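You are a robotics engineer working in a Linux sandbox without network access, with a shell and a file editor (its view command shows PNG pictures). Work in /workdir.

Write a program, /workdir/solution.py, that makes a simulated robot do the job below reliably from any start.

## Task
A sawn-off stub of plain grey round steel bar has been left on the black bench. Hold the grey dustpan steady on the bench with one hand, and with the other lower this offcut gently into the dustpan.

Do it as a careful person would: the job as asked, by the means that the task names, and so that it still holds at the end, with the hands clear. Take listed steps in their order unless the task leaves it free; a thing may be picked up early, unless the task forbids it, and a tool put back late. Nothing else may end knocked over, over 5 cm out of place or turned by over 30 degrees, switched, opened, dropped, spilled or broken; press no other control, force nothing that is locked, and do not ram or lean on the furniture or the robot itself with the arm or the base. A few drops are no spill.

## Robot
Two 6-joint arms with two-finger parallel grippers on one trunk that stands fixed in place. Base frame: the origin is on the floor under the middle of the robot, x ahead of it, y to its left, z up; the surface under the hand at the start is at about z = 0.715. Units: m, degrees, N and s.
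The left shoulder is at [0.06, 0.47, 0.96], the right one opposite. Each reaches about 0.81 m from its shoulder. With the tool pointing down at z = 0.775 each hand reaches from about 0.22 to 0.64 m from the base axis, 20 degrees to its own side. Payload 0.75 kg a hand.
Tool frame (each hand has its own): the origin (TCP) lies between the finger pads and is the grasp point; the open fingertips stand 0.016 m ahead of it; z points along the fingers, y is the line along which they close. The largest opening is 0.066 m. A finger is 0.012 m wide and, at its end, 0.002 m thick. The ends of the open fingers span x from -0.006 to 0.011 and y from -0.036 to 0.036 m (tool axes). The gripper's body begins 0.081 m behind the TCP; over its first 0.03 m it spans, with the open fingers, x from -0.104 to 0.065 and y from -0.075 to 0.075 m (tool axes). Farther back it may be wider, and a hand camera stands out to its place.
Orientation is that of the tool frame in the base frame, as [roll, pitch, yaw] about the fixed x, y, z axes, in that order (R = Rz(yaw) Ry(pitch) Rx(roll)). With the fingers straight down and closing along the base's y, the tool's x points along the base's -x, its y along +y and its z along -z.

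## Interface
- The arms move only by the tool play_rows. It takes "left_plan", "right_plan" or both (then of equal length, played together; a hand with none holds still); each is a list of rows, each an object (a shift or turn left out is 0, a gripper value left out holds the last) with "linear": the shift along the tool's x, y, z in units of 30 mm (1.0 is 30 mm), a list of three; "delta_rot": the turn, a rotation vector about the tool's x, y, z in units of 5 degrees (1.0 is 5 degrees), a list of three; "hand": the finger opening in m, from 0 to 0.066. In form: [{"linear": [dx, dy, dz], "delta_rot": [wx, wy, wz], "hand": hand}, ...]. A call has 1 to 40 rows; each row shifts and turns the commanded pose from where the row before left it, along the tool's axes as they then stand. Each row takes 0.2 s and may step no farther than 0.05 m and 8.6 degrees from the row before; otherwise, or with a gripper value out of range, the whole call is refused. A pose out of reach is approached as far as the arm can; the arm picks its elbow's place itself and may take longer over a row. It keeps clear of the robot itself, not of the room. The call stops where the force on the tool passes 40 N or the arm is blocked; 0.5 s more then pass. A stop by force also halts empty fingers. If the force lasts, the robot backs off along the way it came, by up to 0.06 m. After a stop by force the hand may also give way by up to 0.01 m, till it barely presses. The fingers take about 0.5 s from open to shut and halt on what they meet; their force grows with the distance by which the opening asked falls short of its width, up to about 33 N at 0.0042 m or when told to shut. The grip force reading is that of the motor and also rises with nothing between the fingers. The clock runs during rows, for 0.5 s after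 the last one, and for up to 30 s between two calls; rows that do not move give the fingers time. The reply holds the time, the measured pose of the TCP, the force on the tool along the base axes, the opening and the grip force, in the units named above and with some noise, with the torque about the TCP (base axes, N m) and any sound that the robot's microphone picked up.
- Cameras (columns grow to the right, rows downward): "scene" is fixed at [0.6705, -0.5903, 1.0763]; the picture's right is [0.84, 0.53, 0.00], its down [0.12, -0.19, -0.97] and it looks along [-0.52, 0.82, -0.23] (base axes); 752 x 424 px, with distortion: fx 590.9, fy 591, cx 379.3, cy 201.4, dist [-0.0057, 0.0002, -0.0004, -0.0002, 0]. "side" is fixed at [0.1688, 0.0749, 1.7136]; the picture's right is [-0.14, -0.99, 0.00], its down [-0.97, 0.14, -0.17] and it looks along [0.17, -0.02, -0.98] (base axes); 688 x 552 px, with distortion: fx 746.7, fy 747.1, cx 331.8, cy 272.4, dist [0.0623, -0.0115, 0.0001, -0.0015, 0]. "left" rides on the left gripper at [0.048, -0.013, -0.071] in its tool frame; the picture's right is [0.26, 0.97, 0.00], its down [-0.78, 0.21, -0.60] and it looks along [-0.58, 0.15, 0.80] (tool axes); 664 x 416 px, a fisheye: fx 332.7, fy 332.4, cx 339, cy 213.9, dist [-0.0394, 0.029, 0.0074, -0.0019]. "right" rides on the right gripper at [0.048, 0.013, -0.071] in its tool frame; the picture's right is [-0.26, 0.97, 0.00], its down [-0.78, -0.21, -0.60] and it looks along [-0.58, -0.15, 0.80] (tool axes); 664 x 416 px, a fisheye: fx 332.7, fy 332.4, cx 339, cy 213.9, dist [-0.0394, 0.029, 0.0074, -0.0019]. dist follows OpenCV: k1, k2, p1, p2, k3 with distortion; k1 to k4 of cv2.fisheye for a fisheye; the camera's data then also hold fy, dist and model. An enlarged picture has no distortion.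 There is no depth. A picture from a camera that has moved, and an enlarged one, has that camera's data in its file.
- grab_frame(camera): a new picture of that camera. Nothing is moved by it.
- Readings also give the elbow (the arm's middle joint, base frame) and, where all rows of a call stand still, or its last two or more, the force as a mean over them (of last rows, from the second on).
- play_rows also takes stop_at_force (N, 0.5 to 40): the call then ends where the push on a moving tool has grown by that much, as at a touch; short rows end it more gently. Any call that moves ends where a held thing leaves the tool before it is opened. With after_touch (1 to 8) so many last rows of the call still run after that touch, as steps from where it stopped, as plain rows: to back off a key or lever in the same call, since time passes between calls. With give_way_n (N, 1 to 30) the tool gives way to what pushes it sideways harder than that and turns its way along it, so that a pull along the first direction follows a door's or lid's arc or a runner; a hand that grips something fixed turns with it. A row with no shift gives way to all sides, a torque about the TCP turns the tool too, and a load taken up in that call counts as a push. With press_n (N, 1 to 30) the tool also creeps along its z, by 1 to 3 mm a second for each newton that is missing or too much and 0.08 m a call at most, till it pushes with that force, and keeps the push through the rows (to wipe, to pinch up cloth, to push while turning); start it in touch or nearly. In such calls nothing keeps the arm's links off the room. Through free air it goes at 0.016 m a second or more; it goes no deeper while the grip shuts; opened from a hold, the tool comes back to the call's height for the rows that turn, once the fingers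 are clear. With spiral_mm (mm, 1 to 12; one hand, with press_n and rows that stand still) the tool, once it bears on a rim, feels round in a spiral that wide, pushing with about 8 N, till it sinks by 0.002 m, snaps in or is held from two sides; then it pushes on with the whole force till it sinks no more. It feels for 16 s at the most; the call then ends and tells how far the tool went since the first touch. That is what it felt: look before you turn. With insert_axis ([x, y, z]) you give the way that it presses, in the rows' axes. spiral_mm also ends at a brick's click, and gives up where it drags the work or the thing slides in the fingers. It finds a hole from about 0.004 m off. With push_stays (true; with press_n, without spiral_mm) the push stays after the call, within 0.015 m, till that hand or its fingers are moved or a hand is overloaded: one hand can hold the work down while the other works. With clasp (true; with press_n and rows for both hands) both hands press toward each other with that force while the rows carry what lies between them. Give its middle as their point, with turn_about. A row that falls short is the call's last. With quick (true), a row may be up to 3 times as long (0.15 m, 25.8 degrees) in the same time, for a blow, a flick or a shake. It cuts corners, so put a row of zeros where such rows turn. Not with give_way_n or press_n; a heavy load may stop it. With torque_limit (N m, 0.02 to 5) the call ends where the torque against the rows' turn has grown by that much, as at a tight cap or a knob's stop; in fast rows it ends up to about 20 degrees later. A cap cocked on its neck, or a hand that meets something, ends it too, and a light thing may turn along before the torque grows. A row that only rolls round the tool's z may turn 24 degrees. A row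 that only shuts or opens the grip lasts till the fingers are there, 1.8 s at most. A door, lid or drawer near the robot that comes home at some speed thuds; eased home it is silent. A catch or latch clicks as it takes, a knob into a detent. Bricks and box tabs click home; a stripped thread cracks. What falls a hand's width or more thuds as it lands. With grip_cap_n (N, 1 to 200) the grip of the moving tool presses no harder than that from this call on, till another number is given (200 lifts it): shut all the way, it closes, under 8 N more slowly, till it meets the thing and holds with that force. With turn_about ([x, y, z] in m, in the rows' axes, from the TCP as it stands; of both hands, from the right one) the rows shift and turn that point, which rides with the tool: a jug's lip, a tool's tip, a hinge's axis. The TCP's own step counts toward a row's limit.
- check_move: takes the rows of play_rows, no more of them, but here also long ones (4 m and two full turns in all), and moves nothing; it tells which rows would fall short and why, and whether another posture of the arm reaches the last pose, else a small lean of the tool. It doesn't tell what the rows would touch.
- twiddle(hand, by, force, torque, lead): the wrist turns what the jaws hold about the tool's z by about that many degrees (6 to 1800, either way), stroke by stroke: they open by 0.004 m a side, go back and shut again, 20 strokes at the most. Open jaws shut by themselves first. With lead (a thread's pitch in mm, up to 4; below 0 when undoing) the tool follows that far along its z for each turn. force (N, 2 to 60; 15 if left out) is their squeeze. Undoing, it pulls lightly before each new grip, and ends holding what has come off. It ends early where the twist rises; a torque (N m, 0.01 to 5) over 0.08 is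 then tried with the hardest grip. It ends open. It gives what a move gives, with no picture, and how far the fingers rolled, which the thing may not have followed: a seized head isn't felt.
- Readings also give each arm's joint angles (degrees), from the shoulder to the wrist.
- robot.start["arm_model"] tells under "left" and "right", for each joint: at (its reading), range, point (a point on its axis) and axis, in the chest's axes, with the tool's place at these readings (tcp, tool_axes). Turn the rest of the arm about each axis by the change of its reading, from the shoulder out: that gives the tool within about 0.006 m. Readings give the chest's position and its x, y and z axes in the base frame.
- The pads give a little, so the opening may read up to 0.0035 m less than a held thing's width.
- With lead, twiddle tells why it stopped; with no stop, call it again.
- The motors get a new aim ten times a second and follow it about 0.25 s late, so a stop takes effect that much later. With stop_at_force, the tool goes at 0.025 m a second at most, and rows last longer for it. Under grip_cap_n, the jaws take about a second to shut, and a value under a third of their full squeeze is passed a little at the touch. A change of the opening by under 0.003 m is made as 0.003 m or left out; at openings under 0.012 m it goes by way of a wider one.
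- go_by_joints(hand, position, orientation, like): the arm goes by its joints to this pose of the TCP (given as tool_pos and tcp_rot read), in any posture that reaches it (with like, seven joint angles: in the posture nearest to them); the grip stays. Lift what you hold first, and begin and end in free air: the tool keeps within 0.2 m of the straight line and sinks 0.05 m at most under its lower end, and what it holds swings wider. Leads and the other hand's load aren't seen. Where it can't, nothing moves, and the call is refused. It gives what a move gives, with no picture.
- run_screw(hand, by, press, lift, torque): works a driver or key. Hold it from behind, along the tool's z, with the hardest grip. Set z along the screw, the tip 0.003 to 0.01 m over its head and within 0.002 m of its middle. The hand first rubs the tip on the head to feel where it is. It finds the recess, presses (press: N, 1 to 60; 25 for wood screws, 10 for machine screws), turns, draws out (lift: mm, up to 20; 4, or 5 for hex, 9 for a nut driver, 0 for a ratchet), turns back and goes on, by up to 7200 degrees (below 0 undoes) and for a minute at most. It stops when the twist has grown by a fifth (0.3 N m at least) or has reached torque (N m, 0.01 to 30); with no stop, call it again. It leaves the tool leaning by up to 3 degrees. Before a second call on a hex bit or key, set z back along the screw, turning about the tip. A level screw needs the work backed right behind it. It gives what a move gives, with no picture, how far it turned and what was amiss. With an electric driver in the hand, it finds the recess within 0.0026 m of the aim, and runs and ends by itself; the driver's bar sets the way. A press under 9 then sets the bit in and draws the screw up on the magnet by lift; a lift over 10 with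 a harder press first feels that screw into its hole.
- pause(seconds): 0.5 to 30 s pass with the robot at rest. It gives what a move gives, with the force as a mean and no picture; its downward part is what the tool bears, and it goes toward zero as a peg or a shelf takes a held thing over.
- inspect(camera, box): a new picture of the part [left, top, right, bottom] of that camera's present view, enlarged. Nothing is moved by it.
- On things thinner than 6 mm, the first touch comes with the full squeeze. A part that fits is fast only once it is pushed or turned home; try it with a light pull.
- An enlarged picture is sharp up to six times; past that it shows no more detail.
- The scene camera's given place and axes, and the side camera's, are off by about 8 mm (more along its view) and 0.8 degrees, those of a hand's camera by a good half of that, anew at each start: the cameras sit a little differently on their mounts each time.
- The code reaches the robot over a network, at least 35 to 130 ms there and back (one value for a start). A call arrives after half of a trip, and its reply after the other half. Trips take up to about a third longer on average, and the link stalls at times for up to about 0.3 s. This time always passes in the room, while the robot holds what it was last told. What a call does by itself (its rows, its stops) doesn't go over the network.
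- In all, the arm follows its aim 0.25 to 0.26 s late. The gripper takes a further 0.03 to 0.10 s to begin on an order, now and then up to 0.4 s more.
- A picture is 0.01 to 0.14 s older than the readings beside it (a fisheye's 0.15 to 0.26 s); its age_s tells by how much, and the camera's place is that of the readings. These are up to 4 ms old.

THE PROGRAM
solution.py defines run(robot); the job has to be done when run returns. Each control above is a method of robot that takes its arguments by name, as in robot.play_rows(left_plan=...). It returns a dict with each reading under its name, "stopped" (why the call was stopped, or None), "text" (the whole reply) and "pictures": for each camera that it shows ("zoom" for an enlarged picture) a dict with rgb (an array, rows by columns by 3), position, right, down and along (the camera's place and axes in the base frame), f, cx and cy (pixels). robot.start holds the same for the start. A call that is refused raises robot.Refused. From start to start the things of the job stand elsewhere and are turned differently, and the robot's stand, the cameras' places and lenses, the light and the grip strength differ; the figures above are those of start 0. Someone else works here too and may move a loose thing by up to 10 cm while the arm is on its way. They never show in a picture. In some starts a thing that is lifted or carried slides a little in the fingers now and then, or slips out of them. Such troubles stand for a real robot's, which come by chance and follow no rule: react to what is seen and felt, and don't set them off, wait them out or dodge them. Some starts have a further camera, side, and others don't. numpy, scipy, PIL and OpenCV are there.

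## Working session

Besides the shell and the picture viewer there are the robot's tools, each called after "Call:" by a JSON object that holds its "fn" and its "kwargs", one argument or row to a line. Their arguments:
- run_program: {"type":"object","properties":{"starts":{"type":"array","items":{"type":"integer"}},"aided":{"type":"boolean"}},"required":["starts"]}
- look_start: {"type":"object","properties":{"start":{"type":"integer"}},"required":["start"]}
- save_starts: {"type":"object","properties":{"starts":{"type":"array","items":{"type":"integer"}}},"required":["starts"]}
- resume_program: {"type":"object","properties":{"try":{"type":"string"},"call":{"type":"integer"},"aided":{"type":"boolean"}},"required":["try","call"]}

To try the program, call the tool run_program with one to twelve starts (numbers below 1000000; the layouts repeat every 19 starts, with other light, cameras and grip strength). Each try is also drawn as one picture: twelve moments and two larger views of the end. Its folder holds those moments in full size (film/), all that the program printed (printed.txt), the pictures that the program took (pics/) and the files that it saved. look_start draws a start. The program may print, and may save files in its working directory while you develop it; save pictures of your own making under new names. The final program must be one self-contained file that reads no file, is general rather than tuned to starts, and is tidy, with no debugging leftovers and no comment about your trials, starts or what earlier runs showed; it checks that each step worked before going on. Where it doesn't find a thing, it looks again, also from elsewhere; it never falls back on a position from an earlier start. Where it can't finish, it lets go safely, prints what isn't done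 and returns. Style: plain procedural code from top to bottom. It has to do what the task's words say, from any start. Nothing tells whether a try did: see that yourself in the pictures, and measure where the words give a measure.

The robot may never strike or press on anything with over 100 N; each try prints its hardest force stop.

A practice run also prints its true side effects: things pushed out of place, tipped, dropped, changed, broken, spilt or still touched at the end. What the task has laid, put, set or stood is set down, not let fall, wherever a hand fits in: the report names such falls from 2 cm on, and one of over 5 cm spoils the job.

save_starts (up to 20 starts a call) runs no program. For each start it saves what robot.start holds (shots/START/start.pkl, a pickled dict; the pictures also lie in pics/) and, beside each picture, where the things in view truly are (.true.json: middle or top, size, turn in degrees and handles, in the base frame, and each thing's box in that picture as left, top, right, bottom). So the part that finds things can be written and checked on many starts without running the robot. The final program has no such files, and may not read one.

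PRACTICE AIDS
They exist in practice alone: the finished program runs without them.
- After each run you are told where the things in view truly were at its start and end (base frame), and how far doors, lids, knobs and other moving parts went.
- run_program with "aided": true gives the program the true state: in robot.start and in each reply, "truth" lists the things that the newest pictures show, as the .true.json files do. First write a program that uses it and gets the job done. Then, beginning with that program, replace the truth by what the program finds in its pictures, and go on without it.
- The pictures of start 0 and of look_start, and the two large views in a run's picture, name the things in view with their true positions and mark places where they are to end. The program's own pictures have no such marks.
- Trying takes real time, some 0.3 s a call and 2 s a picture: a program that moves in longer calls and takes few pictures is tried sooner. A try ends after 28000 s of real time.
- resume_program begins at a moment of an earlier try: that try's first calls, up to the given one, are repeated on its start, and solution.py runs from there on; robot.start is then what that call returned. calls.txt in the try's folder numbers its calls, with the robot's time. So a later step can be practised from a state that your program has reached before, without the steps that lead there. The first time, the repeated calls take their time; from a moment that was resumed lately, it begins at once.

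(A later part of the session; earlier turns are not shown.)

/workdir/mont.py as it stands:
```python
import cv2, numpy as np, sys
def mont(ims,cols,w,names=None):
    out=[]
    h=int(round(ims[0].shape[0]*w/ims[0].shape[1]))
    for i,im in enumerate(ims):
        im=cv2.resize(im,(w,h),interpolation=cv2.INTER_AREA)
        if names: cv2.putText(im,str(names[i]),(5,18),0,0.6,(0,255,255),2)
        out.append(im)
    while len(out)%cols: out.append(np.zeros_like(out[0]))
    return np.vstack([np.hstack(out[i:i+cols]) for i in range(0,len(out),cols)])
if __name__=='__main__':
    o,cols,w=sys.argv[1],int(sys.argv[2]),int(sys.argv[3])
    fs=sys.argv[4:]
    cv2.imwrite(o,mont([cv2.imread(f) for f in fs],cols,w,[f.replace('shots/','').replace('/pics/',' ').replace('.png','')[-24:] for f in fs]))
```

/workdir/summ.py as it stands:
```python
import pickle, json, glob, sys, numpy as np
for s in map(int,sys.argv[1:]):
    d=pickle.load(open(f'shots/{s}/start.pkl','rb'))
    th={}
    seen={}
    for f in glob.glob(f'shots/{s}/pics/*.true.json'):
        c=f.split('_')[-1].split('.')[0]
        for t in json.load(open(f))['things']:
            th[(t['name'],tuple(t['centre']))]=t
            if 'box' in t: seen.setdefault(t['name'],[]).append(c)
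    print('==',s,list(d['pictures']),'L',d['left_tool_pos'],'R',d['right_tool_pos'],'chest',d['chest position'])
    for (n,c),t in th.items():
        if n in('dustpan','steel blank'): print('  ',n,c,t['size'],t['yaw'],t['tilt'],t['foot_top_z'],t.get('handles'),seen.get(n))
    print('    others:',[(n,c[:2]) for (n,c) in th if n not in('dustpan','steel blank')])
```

View /workdir/v/side.jpg

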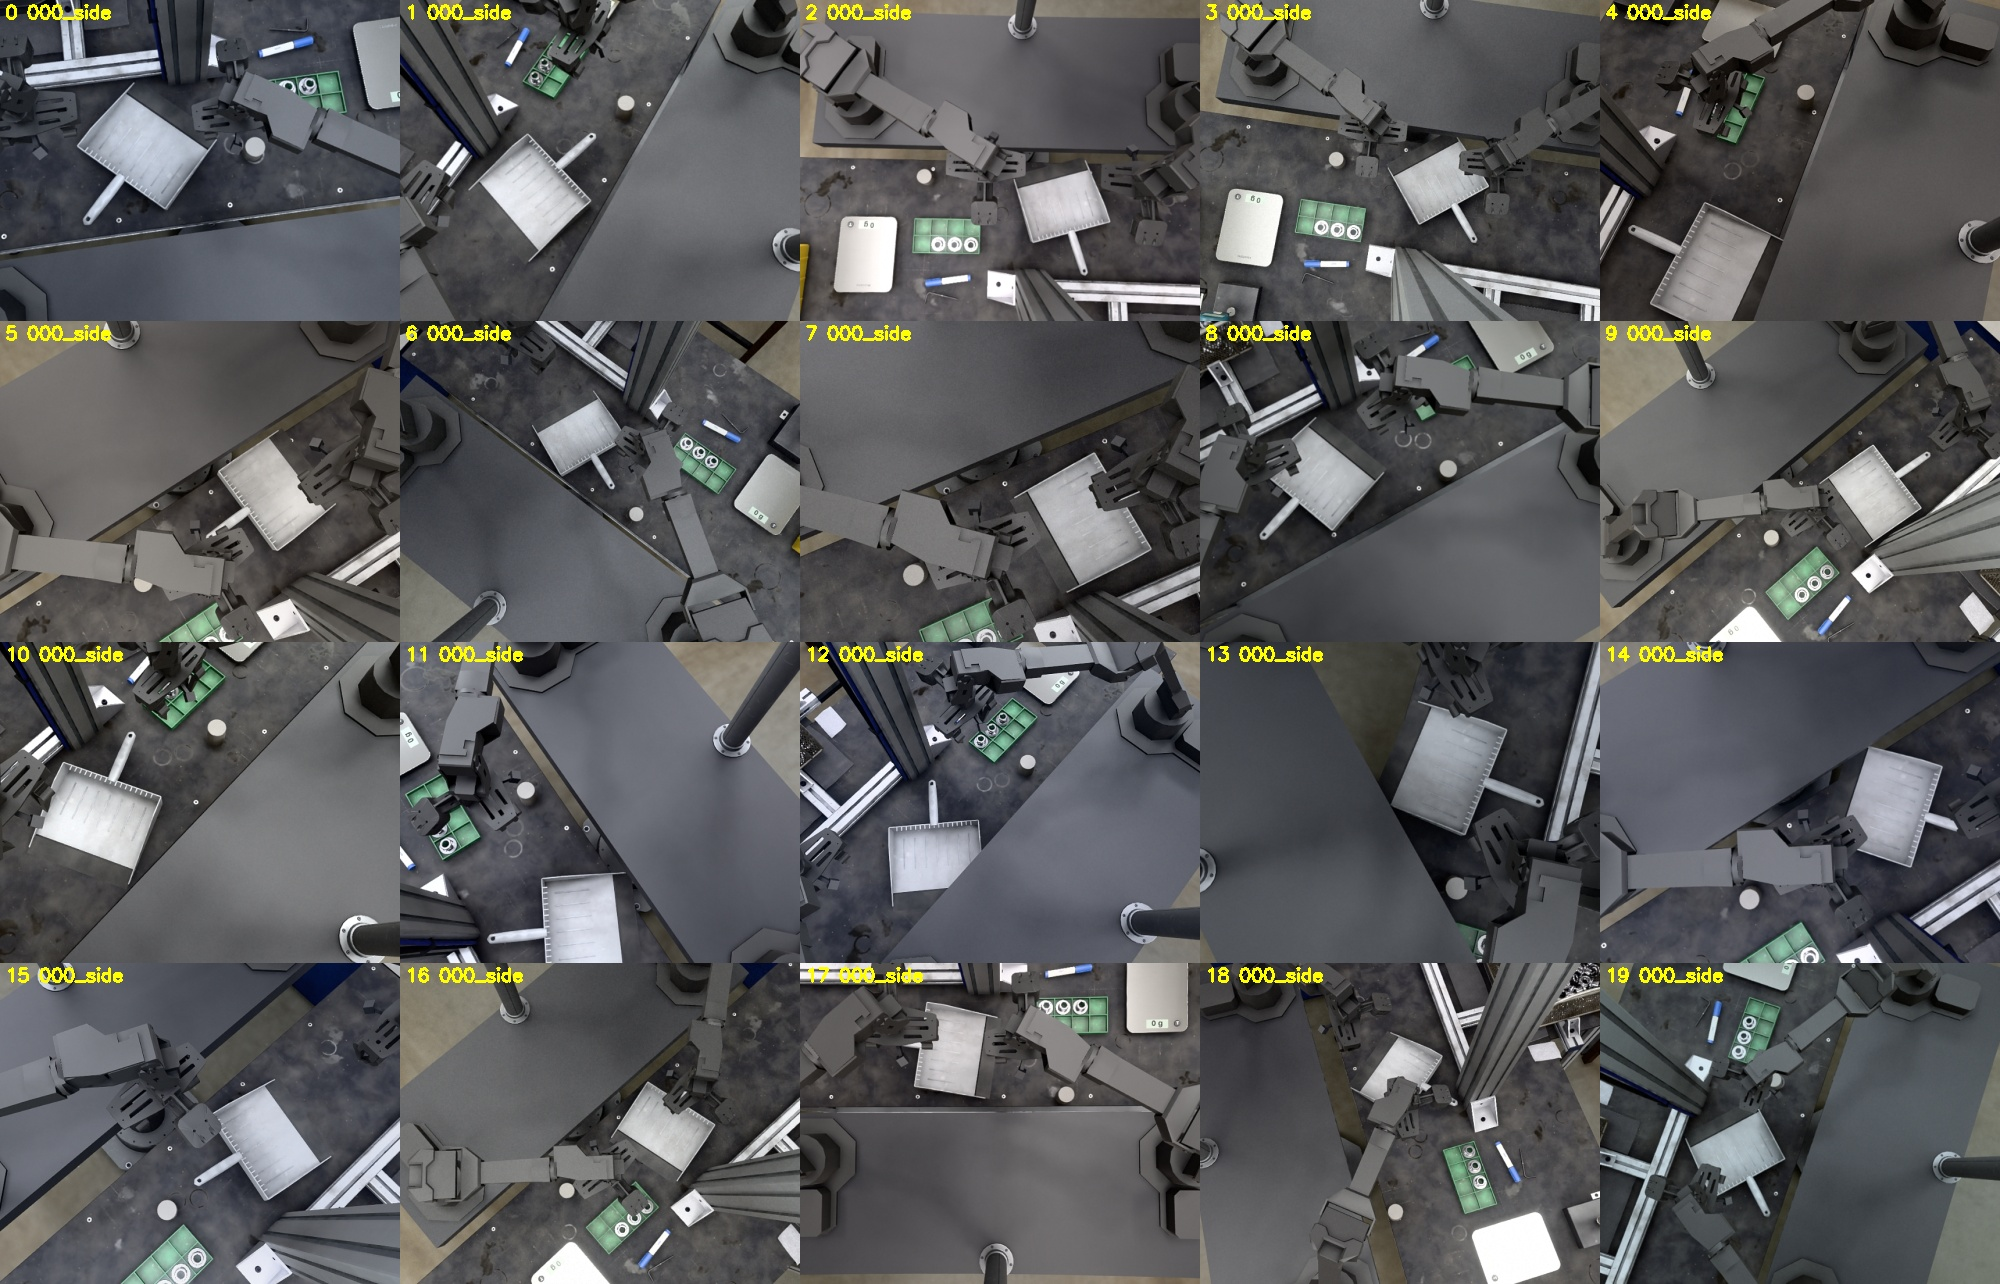

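View /workdir/v/scene.jpg

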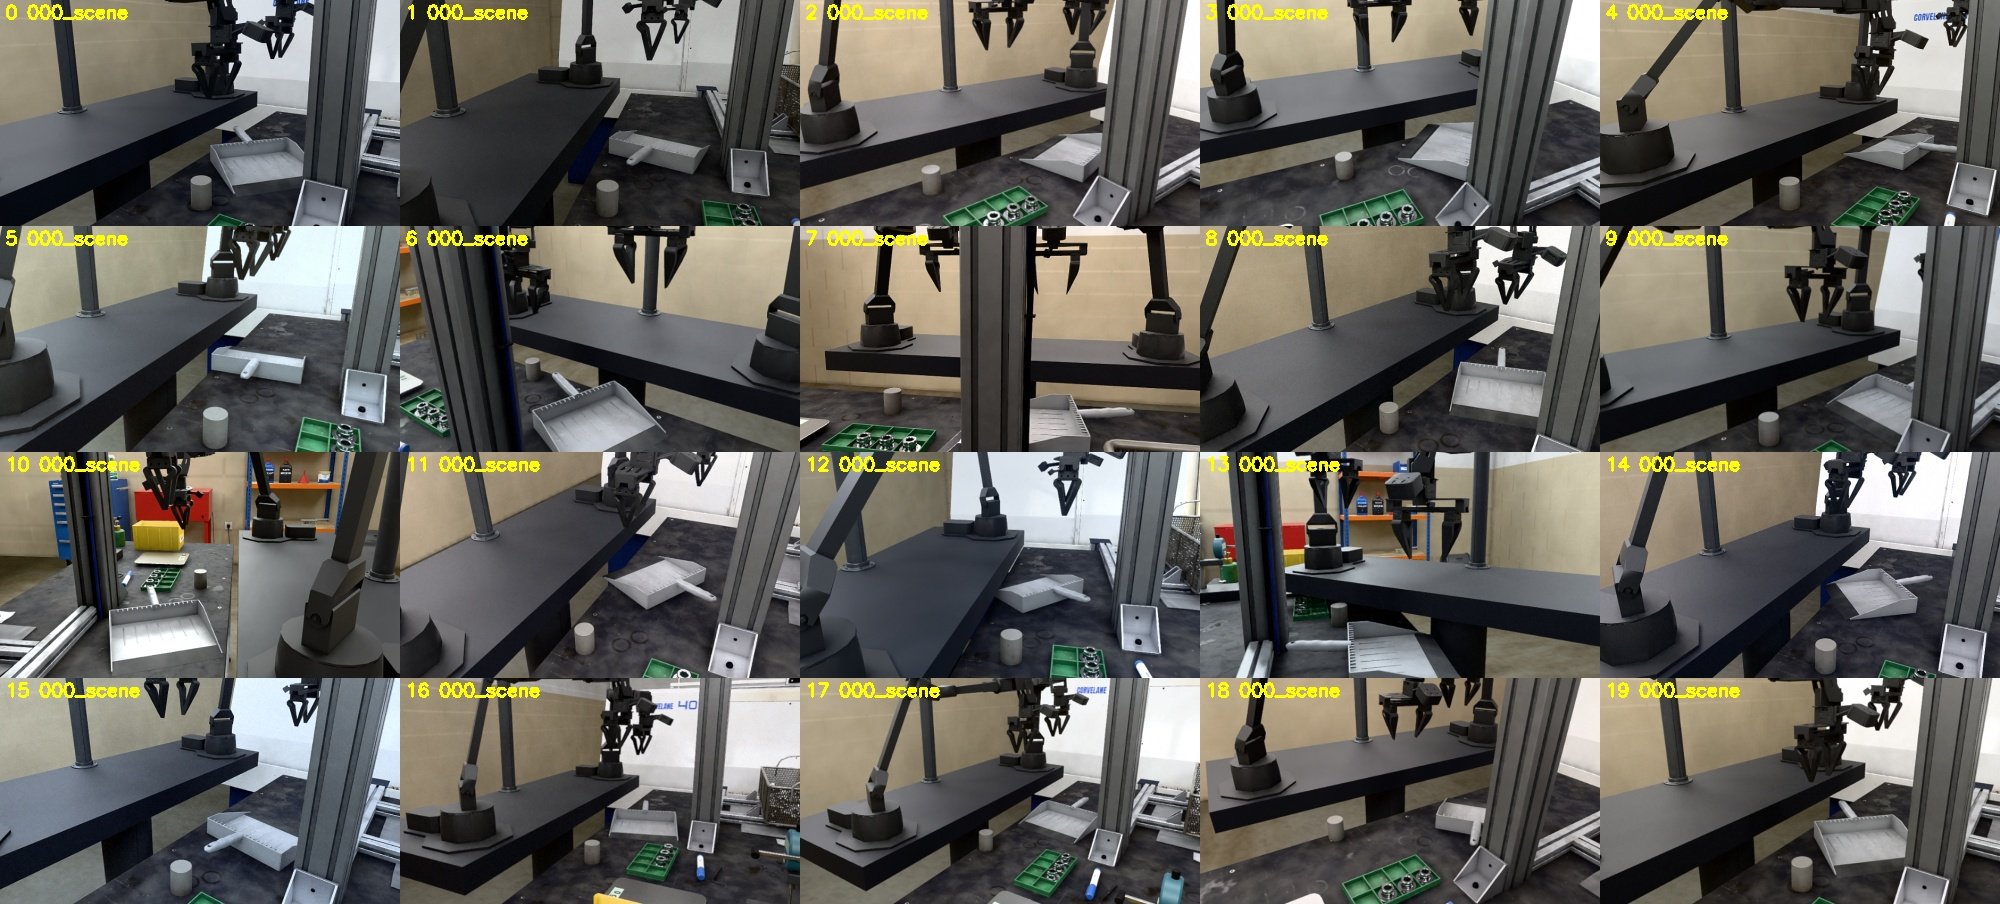

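View /workdir/v/left.jpg

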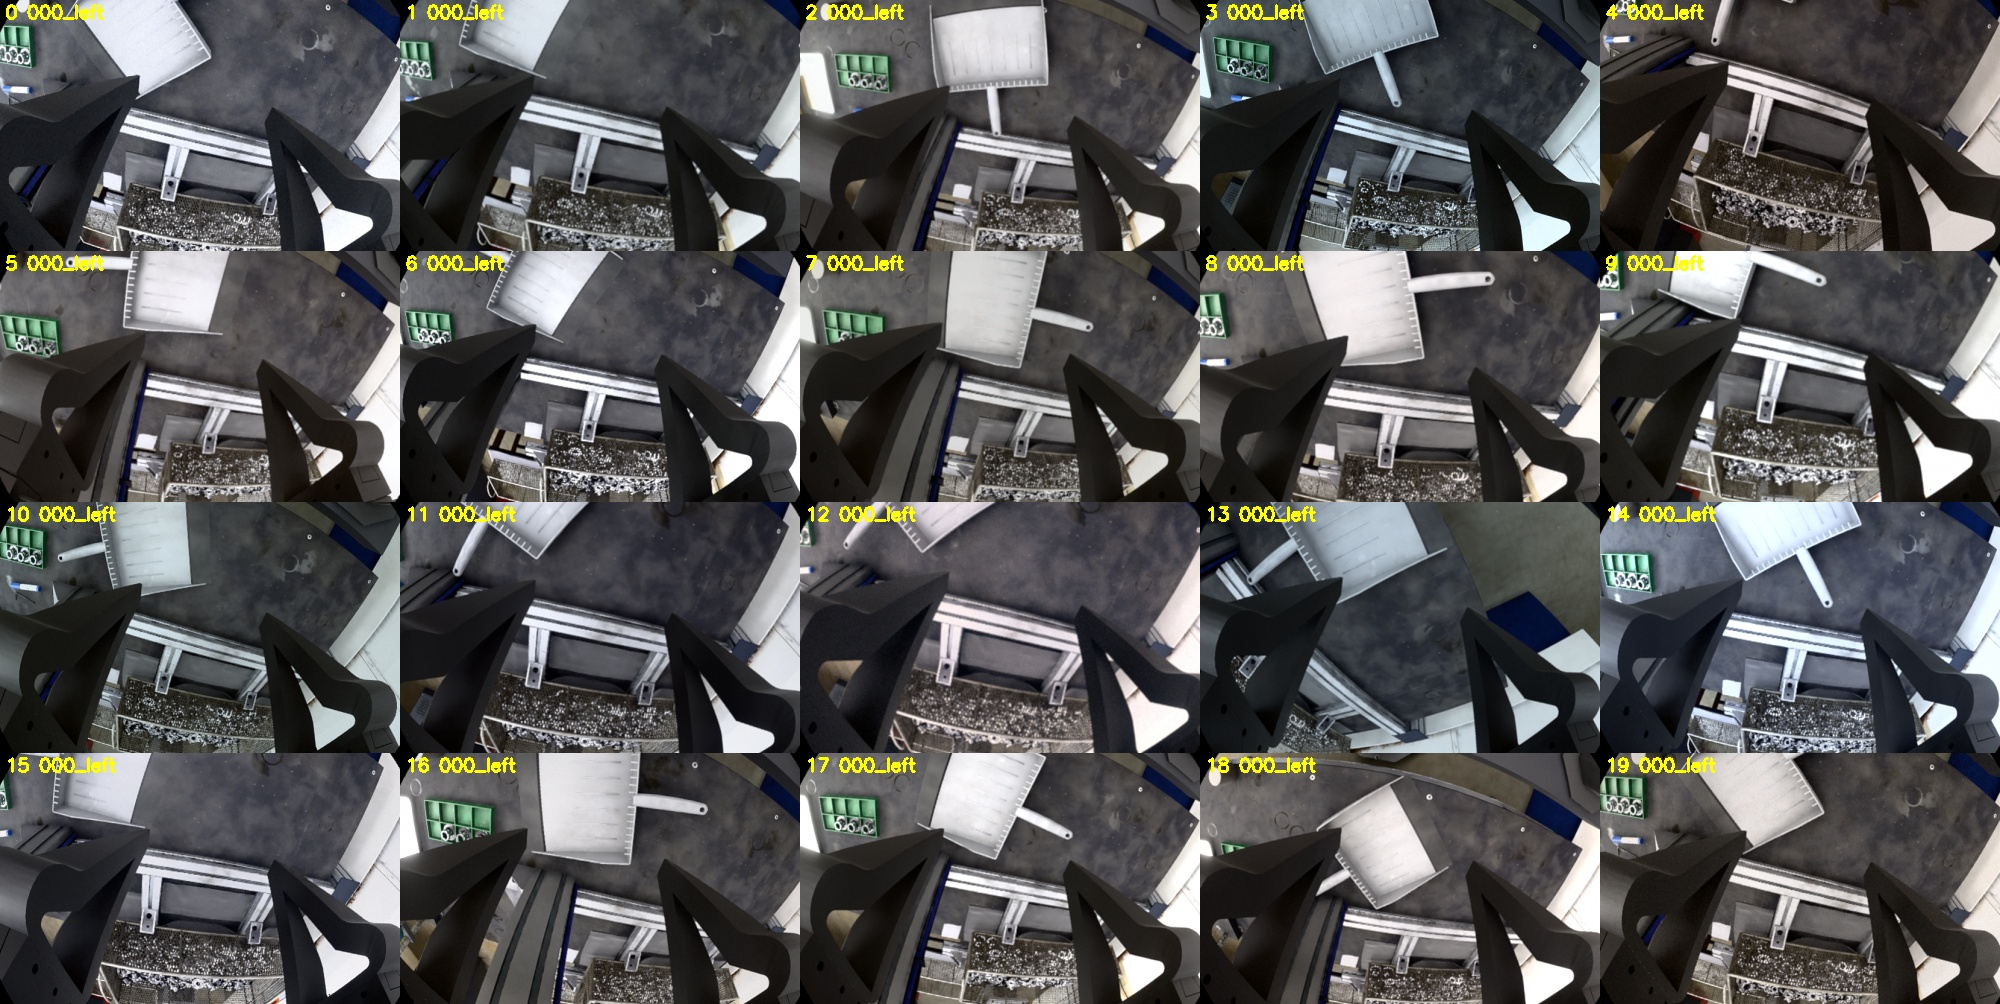

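View /workdir/v/right.jpg

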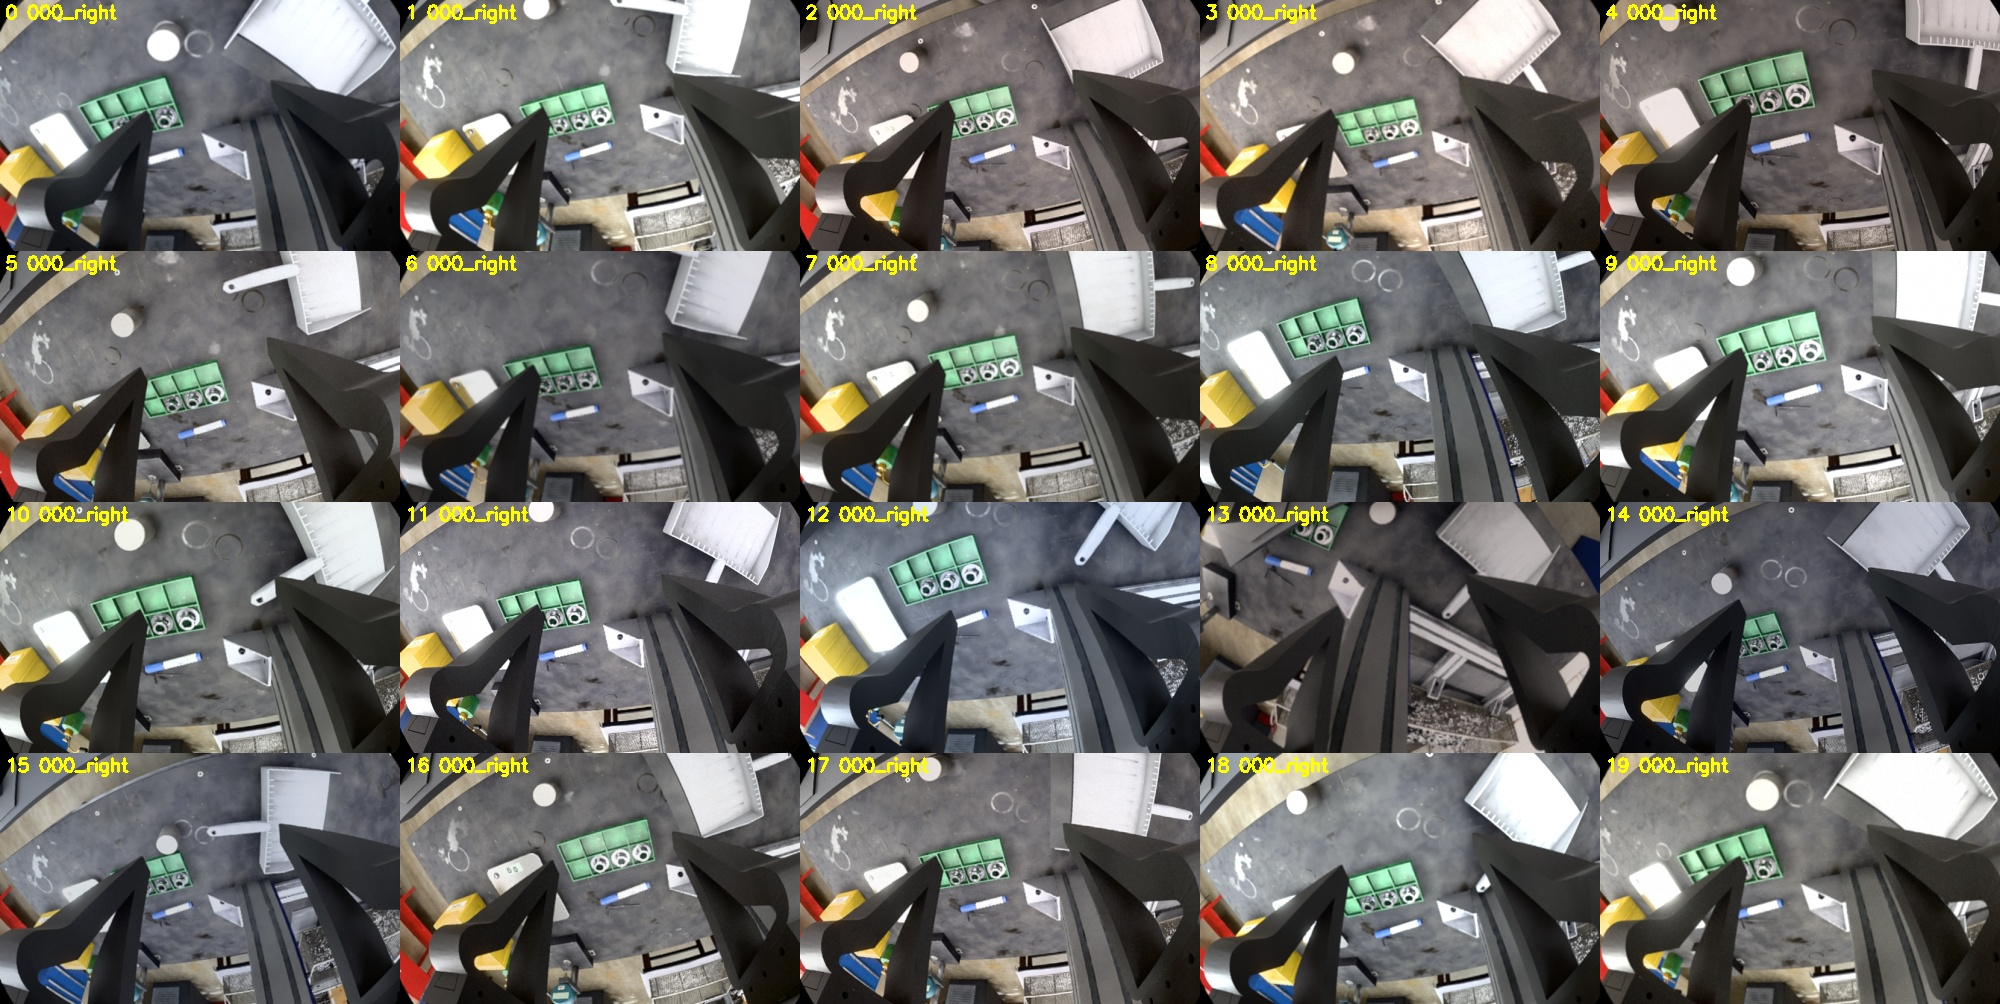

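Call:
{"fn": "save_starts", "kwargs": {
  "starts": [20,21,22,23,24,25,26,27,28,29,30,31,32,33,34,35,36,37,38,39]
}}

```text
shots/20: start.pkl, pics/000_scene.true.json, pics/000_right.true.json, pics/000_left.true.json, pics/000_side.true.json
shots/21: start.pkl, pics/000_scene.true.json, pics/000_right.true.json, pics/000_left.true.json, pics/000_side.true.json
shots/22: start.pkl, pics/000_scene.true.json, pics/000_right.true.json, pics/000_left.true.json, pics/000_side.true.json
shots/23: start.pkl, pics/000_scene.true.json, pics/000_right.true.json, pics/000_left.true.json, pics/000_side.true.json
shots/24: start.pkl, pics/000_scene.true.json, pics/000_right.true.json, pics/000_left.true.json, pics/000_side.true.json
shots/25: start.pkl, pics/000_scene.true.json, pics/000_right.true.json, pics/000_left.true.json, pics/000_side.true.json
shots/26: start.pkl, pics/000_scene.true.json, pics/000_right.true.json, pics/000_left.true.json, pics/000_side.true.json
shots/27: start.pkl, pics/000_scene.true.json, pics/000_right.true.json, pics/000_left.true.json, pics/000_side.true.json
shots/28: start.pkl, pics/000_scene.true.json, pics/000_right.true.json, pics/000_left.true.json, pics/000_side.true.json
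shots/29: start.pkl, pics/000_scene.true.json, pics/000_right.true.json, pics/000_left.true.json, pics/000_side.true.json
shots/30: start.pkl, pics/000_scene.true.json, pics/000_right.true.json, pics/000_left.true.json, pics/000_side.true.json
shots/31: start.pkl, pics/000_scene.true.json, pics/000_right.true.json, pics/000_left.true.json, pics/000_side.true.json
shots/32: start.pkl, pics/000_scene.true.json, pics/000_right.true.json, pics/000_left.true.json, pics/000_side.true.json
shots/33: start.pkl, pics/000_scene.true.json, pics/000_right.true.json, pics/000_left.true.json, pics/000_side.true.json
shots/34: start.pkl, pics/000_scene.true.json, pics/000_right.true.json, pics/000_left.true.json, pics/000_side.true.json
shots/35: start.pkl, pics/000_scene.true.json, pics/000_right.true.json, pics/000_left.true.json, pics/000_side.true.json
shots/36: start.pkl, pics/000_scene.true.json, pics/000_right.true.json, pics/000_left.true.json, pics/000_side.true.json
shots/37: start.pkl, pics/000_scene.true.json, pics/000_right.true.json, pics/000_left.true.json, pics/000_side.true.json
shots/38: start.pkl, pics/000_scene.true.json, pics/000_right.true.json, pics/000_left.true.json, pics/000_side.true.json
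shots/39: start.pkl, pics/000_scene.true.json, pics/000_right.true.json, pics/000_left.true.json, pics/000_side.true.json
```

```bash
cd /workdir && python3 summ.py $(seq 20 39) | grep -v others | cut -c1-110 | awk 'NR%3==1{printf "%s ", substr($0,1,45)} NR%3==2{printf "%s %s %s ", $2,$3,$8} NR%3==0{print $3,$4}'
```

```text
== 20 ['scene', 'right', 'left', 'side'] L [0 (0.356, 0.111, 72.0 (0.276, -0.168,
== 21 ['scene', 'right', 'left', 'side'] L [0 (0.377, 0.148, -164.0 (0.261, -0.292,
== 22 ['scene', 'right', 'left', 'side'] L [0 (0.35, 0.123, -143.0 (0.3, -0.229,
== 23 ['scene', 'right', 'left', 'side'] L [0 (0.352, 0.231, 176.0 (0.261, -0.244,
== 24 ['scene', 'right', 'left', 'side'] L [0 (0.318, 0.07, 93.0 (0.327, -0.28,
== 25 ['scene', 'right', 'left', 'side'] L [0 (0.333, 0.083, 68.0 (0.249, -0.179,
== 26 ['scene', 'right', 'left', 'side'] L [0 (0.374, 0.157, -84.0 (0.339, -0.281,
== 27 ['scene', 'right', 'left', 'side'] L [0 (0.366, 0.185, -68.0 (0.232, -0.153,
== 28 ['scene', 'right', 'left', 'side'] L [0 (0.41, 0.216, -97.0 (0.307, -0.156,
== 29 ['scene', 'right', 'left', 'side'] L [0 (0.382, 0.123, 112.0 (0.307, -0.176,
== 30 ['scene', 'right', 'left', 'side'] L [0 (0.368, 0.14, 152.0 (0.267, -0.193,
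== 31 ['scene', 'right', 'left', 'side'] L [0 (0.302, 0.17, 136.0 (0.257, -0.167,
== 32 ['scene', 'right', 'left', 'side'] L [0 (0.355, -0.087, 128.0 (0.215, -0.281,
== 33 ['scene', 'right', 'left', 'side'] L [0 (0.349, 0.178, -141.0 (0.321, -0.234,
== 34 ['scene', 'right', 'left', 'side'] L [0 (0.42, 0.08, 80.0 (0.392, -0.174,
== 35 ['scene', 'right', 'left', 'side'] L [0 (0.341, 0.153, -76.0 (0.295, -0.241,
== 36 ['scene', 'right', 'left', 'side'] L [0 (0.369, 0.173, -99.0 (0.229, -0.195,
== 37 ['scene', 'right', 'left', 'side'] L [0 (0.445, 0.081, 131.0 (0.273, -0.311,
== 38 ['scene', 'right', 'left', 'side'] L [0 (0.353, 0.185, -43.0 (0.346, -0.089,
== 39 ['scene', 'right', 'left', 'side'] L [0 (0.355, 0.111, 72.0 (0.276, -0.168,
```

```bash
cd /workdir && mkdir -p dev && cat > dev/base0.py <<'E'
import pickle, time
import numpy as np, cv2
from scipy.spatial.transform import Rotation as Rot

LOG=[]
def pose(r,h):
    return np.array(r[h+'_tool_pos']), Rot.from_euler('xyz',r[h+'_tcp_rot'],degrees=True).as_matrix()
def down(yaw=0.0):
    return Rot.from_euler('z',yaw,degrees=True).as_matrix()@np.diag([-1.,1,-1])
def rows(p0,R0,p1,R1,step=0.03,turn=7.0,n=None,hand=None):
    w=Rot.from_matrix(R0.T@R1).as_rotvec()
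    if n is None: n=max(1,int(np.ceil(max(np.linalg.norm(p1-p0)/step,np.degrees(np.linalg.norm(w))/turn))))
    out=[];R=R0
    for i in range(n):
        row={'linear':(R.T@(p1-p0)/n/0.03).tolist(),'delta_rot':(np.degrees(w)/n/5).tolist()}
        if hand is not None: row['hand']=hand
        out.append(row);R=R@Rot.from_rotvec(w/n).as_matrix()
    return out
def keep(tag,r):
    LOG.append((tag,r)); pickle.dump(LOG,open('log.pkl','wb')); return r
def show(tag,r,h):
    print(tag,'t',r.get('clock'),'p',r.get(h+'_tool_pos'),'rot',r.get(h+'_tcp_rot'),'F',r.get(h+'_wrist_force'),'T',r.get(h+'_wrist_torque'),'w',r.get(h+'_gripper_width'),r.get(h+'_grasp_force'),'stop',r['stopped'],list(r['pictures']))
E
cat dev/base0.py - > solution.py <<'E'
def run(robot):
    r=keep('start',robot.start)
    print(r.get('truth'))
    z=keep('z1',robot.inspect(camera='side',box=[120,125,390,400])); print(z['text']); print({k:(v.shape if k=='rgb' else v) for k,v in z['pictures']['zoom'].items()}, list(z))
    z=keep('z2',robot.inspect(camera='scene',box=[345,225,590,400]))
    g=keep('g',robot.grab_frame(camera='left')); print(g['text'],list(g))
    p,R=pose(r,'left')
    c=robot.check_move(left_plan=rows(p,R,np.array([0.35,-0.0,0.96]),down())); print(c['text'],{k:v for k,v in c.items() if k not in('text','pictures')})
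    c=robot.check_move(left_plan=rows(p,R,np.array([0.35,0.2,0.9]),down())); print(c['text'],{k:v for k,v in c.items() if k not in('text','pictures')})
    c=robot.check_move(left_plan=rows(p,R,np.array([0.1,0.2,0.8]),down(),step=0.01)); print(c['text'])
    c=robot.check_move(left_plan=rows(p,R,np.array([0.8,0.2,0.8]),down())); print(c['text'])
    t=np.array([0.27,0.22,1.0])
    r=keep('m1',robot.play_rows(left_plan=rows(p,R,t,down()))); print(r['text'],list(r),list(r['pictures'])); show('m1',r,'left')
    r=keep('m2',robot.play_rows(left_plan=[{}]*3)); show('still',r,'left'); print(r['text'])
    r=keep('m2',robot.play_rows(left_plan=[{}]*3)); show('still',r,'left')
    for i in range(5):
        r=robot.play_rows(left_plan=[{'linear':[0,0,0.1]}]); show('down3',r,'left')
    for i in range(5):
        r=robot.play_rows(left_plan=[{'linear':[0,0,-0.1]}]); show('up3',r,'left')
    for i in range(5):
        r=robot.play_rows(left_plan=[{'linear':[0,0.1,0]}]); show('y3',r,'left')
    for i in range(5):
        r=robot.play_rows(left_plan=[{'linear':[0,-0.1,0]}]); show('-y3',r,'left')
    keep('gl',robot.grab_frame(camera='left'))
    for w in (0.045,0.025,0.0):
        r=robot.play_rows(left_plan=[{'hand':w}],right_plan=[{'hand':w}]); show('w',r,'left')
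        keep('gl%g'%w,robot.grab_frame(camera='left'))
        keep('gr%g'%w,robot.grab_frame(camera='right'))
    z=keep('z3',robot.inspect(camera='left',box=[200,50,500,300])); print(z['text']); print({k:(v.shape if k=='rgb' else v) for k,v in z['pictures']['zoom'].items()})
    r=robot.pause(seconds=1); print(r['text'])
E
```

```text
(no output)
```

Call:
{"fn": "run_program", "kwargs": {
  "starts": [0],
  "aided": true
}}

```text
start 0: the program ran to its end; ended at 25 s after 42 calls; force stops 0; side effects: none; picture: runs/003_start0/film.png
truly, at the start (base frame, m): dustpan middle [0.353, 0.185, 0.747], turned -43.0 degrees; steel blank middle [0.346, -0.089, 0.745], turned -3.0 degrees; flanged bushing middle [0.484, -0.144, 0.732], turned -90.0 degrees; flanged bushing middle [0.484, -0.195, 0.732], turned -50.0 degrees; pocket tray middle [0.459, -0.22, 0.723], turned -90.0 degrees; flanged bushing middle [0.484, -0.245, 0.732], turned -10.0 degrees; marker pen middle [0.589, -0.21, 0.724], turned -82.0 degrees; hex key middle [0.649, -0.23, 0.717], turned -102.0 degrees
truly, at the end (base frame, m): dustpan middle [0.353, 0.185, 0.747], turned -43.0 degrees; steel blank middle [0.346, -0.089, 0.745], turned -3.0 degrees; flanged bushing middle [0.484, -0.144, 0.732], turned -90.0 degrees; flanged bushing middle [0.484, -0.195, 0.732], turned -50.0 degrees; pocket tray middle [0.459, -0.22, 0.723], turned -90.0 degrees; flanged bushing middle [0.484, -0.245, 0.732], turned -10.0 degrees; marker pen middle [0.589, -0.21, 0.724], turned -82.0 degrees; hex key middle [0.649, -0.23, 0.717], turned -102.0 degrees
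68, 0.9954] rot [179.5, -0.1, 179.8] F [9.4, -11.8, 0.8] T [-0.1, -0.17, 0.02] w 0.066 0.0 stop None []
y3 t 15.3 p [0.2715, 0.23, 0.9953] rot [179.4, -0.1, 179.7] F [7.6, -11.9, 1.7] T [0.02, -0.09, 0.0] w 0.066 0.1 stop None []
y3 t 16.0 p [0.2711, 0.2322, 0.9956] rot [179.5, -0.1, 179.7] F [8.5, -11.7, 0.6] T [-0.13, -0.19, 0.01] w 0.066 0.0 stop None []
-y3 t 16.8 p [0.2711, 0.233, 0.9955] rot [179.4, -0.1, 179.8] F [3.6, -2.9, -3.8] T [-0.21, -0.21, -0.04] w 0.066 0.0 stop None []
-y3 t 17.6 p [0.2708, 0.2312, 0.9967] rot [179.6, 0.0, 179.8] F [-3.0, 4.5, -6.3] T [-0.26, -0.27, -0.04] w 0.066 0.1 stop None []
-y3 t 18.4 p [0.2702, 0.228, 0.9991] rot [179.9, 0.3, 179.8] F [-3.5, 6.6, -6.3] T [-0.24, -0.32, -0.07] w 0.066 0.1 stop None []
-y3 t 19.1 p [0.2703, 0.2258, 1.0009] rot [-179.8, 0.5, 179.8] F [-6.1, 10.0, -5.4] T [-0.21, -0.22, -0.08] w 0.066 0.1 stop None []
-y3 t 19.9 p [0.2704, 0.2228, 1.0015] rot [-179.8, 0.6, 179.8] F [-6.5, 9.8, -5.4] T [-0.3, -0.25, -0.06] w 0.066 0.1 stop None []
w t 20.9 p [0.2702, 0.2223, 1.0018] rot [-179.7, 0.6, 179.8] F [-6.6, 10.0, -4.9] T [-0.3, -0.26, -0.01] w 0.045 0.0 stop None []
w t 22.1 p [0.2702, 0.2216, 1.0018] rot [-179.7, 0.6, 179.8] F [-5.9, 8.7, -3.1] T [-0.09, -0.08, -0.06] w 0.0251 0.1 stop None []
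w t 23.3 p [0.2703, 0.2214, 1.0016] rot [-179.8, 0.6, 179.8] F [-6.2, 7.8, -3.7] T [-0.11, -0.07, 0.01] w 0.0 25.3 stop None []
1.84 times; it has an f, cx and cy of its own
{'position': array([0.2215, 0.2088, 1.0712]), 'right': array([-0.2534,  0.9673, -0.0061]), 'down': array([0.77  , 0.2055, 0.6041]), 'along': array([ 0.5856,  0.1484, -0.7969]), 'f': 612.6, 'cx': 303.1, 'cy': 426.3, 'age_s': 0.174, 'rgb': (664, 664, 3)}
clock: 25.1
left_tool_pos: [0.2705, 0.2212, 1.0018]
left_tcp_rot: [-179.7, 0.6, 179.8]
left_wrist_force: [-5.3, 7.1, -2.7]
left_mean force: [-6.07, 7.51, -2.65]
left_wrist_torque: [-0.07, -0.07, -0.02]
left_gripper_width: 0.0
left_grasp_force: 26.2
left_joint angles: [49.9, -5.5, 0.0, 107.6, -0.3, 77.3, 49.8]
left_elbow: [0.0799, 0.447, 1.2642]
right_tool_pos: [0.3521, -0.0298, 0.9619]
right_tcp_rot: [-179.2, -0.4, -179.9]
right_wrist_force: [-7.0, -10.4, -4.1]
right_mean force: [-7.09, -11.21, -4.39]
right_wrist_torque: [0.24, -0.01, 0.01]
right_gripper_width: 0.0
right_grasp_force: 24.9
right_joint angles: [56.5, 38.0, 0.0, 51.7, 0.0, 91.3, 56.3]
right_elbow: [0.188, -0.2769, 1.16]
chest position: [-0.0002, 0.0, 0.9601]
chest axes: [[1.0, 0.0, 0.0], [0.0, 1.0, 0.0], [0.0, 0.0, 1.0]]
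```

```bash
cd /workdir && ls runs/003_start0 runs/003_start0/pics; cut -c1-700 runs/003_start0/printed.txt | grep -v -E '^(left_|right_|chest)' | head -70
```

```text
runs/003_start0:
calls.txt
film
film.png
log.pkl
pics
printed.txt
solution.py

runs/003_start0/pics:
000_left.json
000_left.png
000_right.json
000_right.png
000_scene.json
000_scene.png
000_side.json
000_side.png
001_zoom.json
001_zoom.png
002_zoom.json
002_zoom.png
003_left.json
003_left.png
034_left.json
034_left.png
036_left.json
036_left.png
037_right.json
037_right.png
040_left.json
040_left.png
041_right.json
041_right.png
043_left.json
043_left.png
044_right.json
044_right.png
045_zoom.json
045_zoom.png
[{'name': 'dustpan', 'centre': [0.353, 0.185, 0.747], 'size': [0.343, 0.245, 0.064], 'yaw': -43.0, 'tilt': 0, 'foot_top_z': [0.715, 0.779], 'handles': [[0.266, 0.266, 0.764]]}, {'name': 'steel blank', 'centre': [0.346, -0.089, 0.745], 'size': [0.045, 0.045, 0.06], 'yaw': -3.0, 'tilt': 0, 'foot_top_z': [0.715, 0.775]}, {'name': 'flanged bushing', 'centre': [0.484, -0.144, 0.732], 'size': [0.044, 0.044, 0.026], 'yaw': -90.0, 'tilt': 0, 'foot_top_z': [0.719, 0.745]}, {'name': 'flanged bushing', 'centre': [0.484, -0.195, 0.732], 'size': [0.044, 0.044, 0.026], 'yaw': -50.0, 'tilt': 0, 'foot_top_z': [0.719, 0.745]}, {'name': 'pocket tray', 'centre': [0.459, -0.22, 0.723], 'size': [0.205, 0.104, 0.
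2.00 times; it has an f, cx and cy of its own
{'position': array([0.1688, 0.0749, 1.7136]), 'right': array([-0.1408, -0.99  ,  0.    ]), 'down': array([-0.9748,  0.1386, -0.1748]), 'along': array([ 0.1731, -0.0246, -0.9846]), 'f': 1491.5, 'cx': 496.1, 'cy': 293.5, 'age_s': 0.091, 'rgb': (548, 688, 3)} ['stopped', 'text', '2.00 times; it has an f, cx and cy of its own', 'truth', 'pictures']
taken ['stopped', 'text', 'taken', 'truth', 'pictures']
left hand would fall short: row 9, 10 (row 9: the arm would meet the other arm; short by 0.028 m and 0.0 degrees; no clear posture reaches the last pose from here; it does with the tool turned by [-11.0, -11.0, 0.0] degrees about the base axes) {'stopped': None, 'left hand would fall short': 'row 9, 10 (row 9: the arm would meet the other arm; short by 0.028 m and 0.0 degrees; no clear posture reaches the last pose from here; it does with the tool turned by [-11.0, -11.0, 0.0] degrees about the base axes)', 'truth': [{'name': 'dustpan', 'centre': [0.353, 0.185, 0.747], 'size': [0.343, 0.245, 0.064], 'yaw': -43.0, 'tilt': 0, 'foot_top_z': [0.715, 0.779], 'handles': [[0.266, 0.266, 0.764]]}, {
every row is in reach {'stopped': None, 'every row is in reach': '', 'truth': [{'name': 'dustpan', 'centre': [0.353, 0.185, 0.747], 'size': [0.343, 0.245, 0.064], 'yaw': -43.0, 'tilt': 0, 'foot_top_z': [0.715, 0.779], 'handles': [[0.266, 0.266, 0.764]]}, {'name': 'steel blank', 'centre': [0.346, -0.089, 0.745], 'size': [0.045, 0.045, 0.06], 'yaw': -3.0, 'tilt': 0, 'foot_top_z': [0.715, 0.775]}, {'name': 'flanged bushing', 'centre': [0.484, -0.144, 0.732], 'size': [0.044, 0.044, 0.026], 'yaw': -90.0, 'tilt': 0, 'foot_top_z': [0.719, 0.745]}, {'name': 'flanged bushing', 'centre': [0.484, -0.195, 0.732], 'size': [0.044, 0.044, 0.026], 'yaw': -50.0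, 'tilt': 0, 'foot_top_z': [0.719, 0.745]}, {'na
left hand would fall short: row 29, 30, 31, 32, 33, 34, 35, 36 (row 29: the arm would meet the robot's body; short by 0.01 m and 0.0 degrees; no clear posture reaches the last pose from here)
left hand would fall short: row 10, 11, 12, 13, 14, 15, 16, 17 (row 10: the arm is stretched; short by 0.024 m and 0.0 degrees; no clear posture reaches the last pose from here)
clock: 2.1
left joints allow a turn about the tool's z of: [220.0, -120.0]
m1 t 2.1 p [0.2721, 0.2204, 0.9965] rot [179.1, -0.3, 179.9] F [9.8, -11.1, 2.4] T [0.36, 0.23, -0.01] w 0.066 0.1 stop None []
still t 3.3 p [0.2711, 0.2196, 0.9963] rot [179.1, -0.3, 179.8] F [9.4, -9.2, 2.1] T [0.34, 0.21, -0.02] w 0.066 0.1 stop None []
clock: 3.3
left joints allow a turn about the tool's z of: [220.0, -120.0]
still t 4.5 p [0.271, 0.2196, 0.9963] rot [179.1, -0.3, 179.8] F [9.3, -9.1, 2.9] T [0.33, 0.23, -0.07] w 0.066 0.0 stop None []
down3 t 5.2 p [0.2715, 0.2193, 0.9952] rot [179.4, -0.1, 179.8] F [9.0, -9.0, 4.0] T [0.35, 0.24, -0.04] w 0.066 0.0 stop None []
down3 t 6.0 p [0.271, 0.2197, 0.9917] rot [179.4, 0.0, 179.8] F [8.2, -9.4, 3.3] T [0.34, 0.25, 0.0] w 0.066 0.1 stop None []
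down3 t 6.8 p [0.2712, 0.2193, 0.9901] rot [179.6, 0.1, 179.8] F [7.1, -6.0, 3.8] T [0.35, 0.25, -0.04] w 0.066 0.1 stop None []
down3 t 7.6 p [0.2715, 0.2192, 0.9881] rot [179.8, 0.2, 179.8] F [5.7, -6.6, 4.4] T [0.3, 0.26, -0.05] w 0.066 0.0 stop None []
down3 t 8.3 p [0.2709, 0.2198, 0.9854] rot [179.8, 0.2, 179.8] F [5.2, -6.9, 4.3] T [0.35, 0.23, 0.01] w 0.066 0.0 stop None []
up3 t 9.1 p [0.2706, 0.2201, 0.9853] rot [179.7, 0.2, 179.8] F [2.6, -3.6, -1.5] T [-0.3, -0.31, -0.02] w 0.066 0.1 stop None []
up3 t 9.9 p [0.2697, 0.2213, 0.9856] rot [179.4, -0.1, 179.8] F [-2.2, 1.9, -8.3] T [-0.32, -0.28, -0.01] w 0.066 0.1 stop None []
up3 t 10.7 p [0.2693, 0.2214, 0.9871] rot [179.2, -0.3, 179.8] F [-0.9, 0.8, -8.1] T [-0.29, -0.29, 0.02] w 0.066 0.1 stop None []
up3 t 11.4 p [0.2699, 0.2208, 0.9902] rot [179.2, -0.2, 179.8] F [0.1, 1.3, -8.8] T [-0.31, -0.24, -0.02] w 0.066 0.0 stop None []
up3 t 12.2 p [0.2698, 0.2211, 0.9922] rot [179.1, -0.3, 179.8] F [-0.3, 0.2, -8.2] T [-0.3, -0.29, 0.0] w 0.066 0.1 stop None []
y3 t 13.0 p [0.2698, 0.2213, 0.9935] rot [179.3, -0.2, 179.8] F [5.5, -7.7, -2.2] T [-0.29, -0.3, 0.01] w 0.066 0.0 stop None []
y3 t 13.7 p [0.2717, 0.2234, 0.9946] rot [179.4, -0.1, 179.8] F [8.6, -10.7, 0.4] T [-0.14, -0.19, 0.02] w 0.066 0.2 stop None []
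y3 t 14.5 p [0.2717, 0.2268, 0.9954] rot [179.5, -0.1, 179.8] F [9.4, -11.8, 0.8] T [-0.1, -0.17, 0.02] w 0.066 0.0 stop None []
y3 t 15.3 p [0.2715, 0.23, 0.9953] rot [179.4, -0.1, 179.7] F [7.6, -11.9, 1.7] T [0.02, -0.09, 0.0] w 0.066 0.1 stop None []
y3 t 16.0 p [0.2711, 0.2322, 0.9956] rot [179.5, -0.1, 179.7] F [8.5, -11.7, 0.6] T [-0.13, -0.19, 0.01] w 0.066 0.0 stop None []
-y3 t 16.8 p [0.2711, 0.233, 0.9955] rot [179.4, -0.1, 179.8] F [3.6, -2.9, -3.8] T [-0.21, -0.21, -0.04] w 0.066 0.0 stop None []
-y3 t 17.6 p [0.2708, 0.2312, 0.9967] rot [179.6, 0.0, 179.8] F [-3.0, 4.5, -6.3] T [-0.26, -0.27, -0.04] w 0.066 0.1 stop None []
-y3 t 18.4 p [0.2702, 0.228, 0.9991] rot [179.9, 0.3, 179.8] F [-3.5, 6.6, -6.3] T [-0.24, -0.32, -0.07] w 0.066 0.1 stop None []
-y3 t 19.1 p [0.2703, 0.2258, 1.0009] rot [-179.8, 0.5, 179.8] F [-6.1, 10.0, -5.4] T [-0.21, -0.22, -0.08] w 0.066 0.1 stop None []
-y3 t 19.9 p [0.2704, 0.2228, 1.0015] rot [-179.8, 0.6, 179.8] F [-6.5, 9.8, -5.4] T [-0.3, -0.25, -0.06] w 0.066 0.1 stop None []
w t 20.9 p [0.2702, 0.2223, 1.0018] rot [-179.7, 0.6, 179.8] F [-6.6, 10.0, -4.9] T [-0.3, -0.26, -0.01] w 0.045 0.0 stop None []
w t 22.1 p [0.2702, 0.2216, 1.0018] rot [-179.7, 0.6, 179.8] F [-5.9, 8.7, -3.1] T [-0.09, -0.08, -0.06] w 0.0251 0.1 stop None []
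w t 23.3 p [0.2703, 0.2214, 1.0016] rot [-179.8, 0.6, 179.8] F [-6.2, 7.8, -3.7] T [-0.11, -0.07, 0.01] w 0.0 25.3 stop None []
1.84 times; it has an f, cx and cy of its own
{'position': array([0.2215, 0.2088, 1.0712]), 'right': array([-0.2534,  0.9673, -0.0061]), 'down': array([0.77  , 0.2055, 0.6041]), 'along': array([ 0.5856,  0.1484, -0.7969]), 'f': 612.6, 'cx': 303.1, 'cy': 426.3, 'age_s': 0.174, 'rgb': (664, 664, 3)}
clock: 25.1
```

```bash
cd /workdir && P=runs/003_start0/pics; python3 -c "
import cv2,numpy as np
P='$P/'
a=cv2.imread(P+'001_zoom.png');b=cv2.imread(P+'002_zoom.png')
print(a.shape,b.shape)
h=max(a.shape[0],b.shape[0])
f=lambda i:np.pad(i,((0,h-i.shape[0]),(0,0),(0,0)))
cv2.imwrite('v/a.png',np.hstack([f(a),f(b)]))
"; python3 mont.py v/b.jpg 2 664 $P/034_left.png $P/036_left.png $P/043_left.png $P/044_right.png
```

```text
(548, 688, 3) (421, 752, 3)
```

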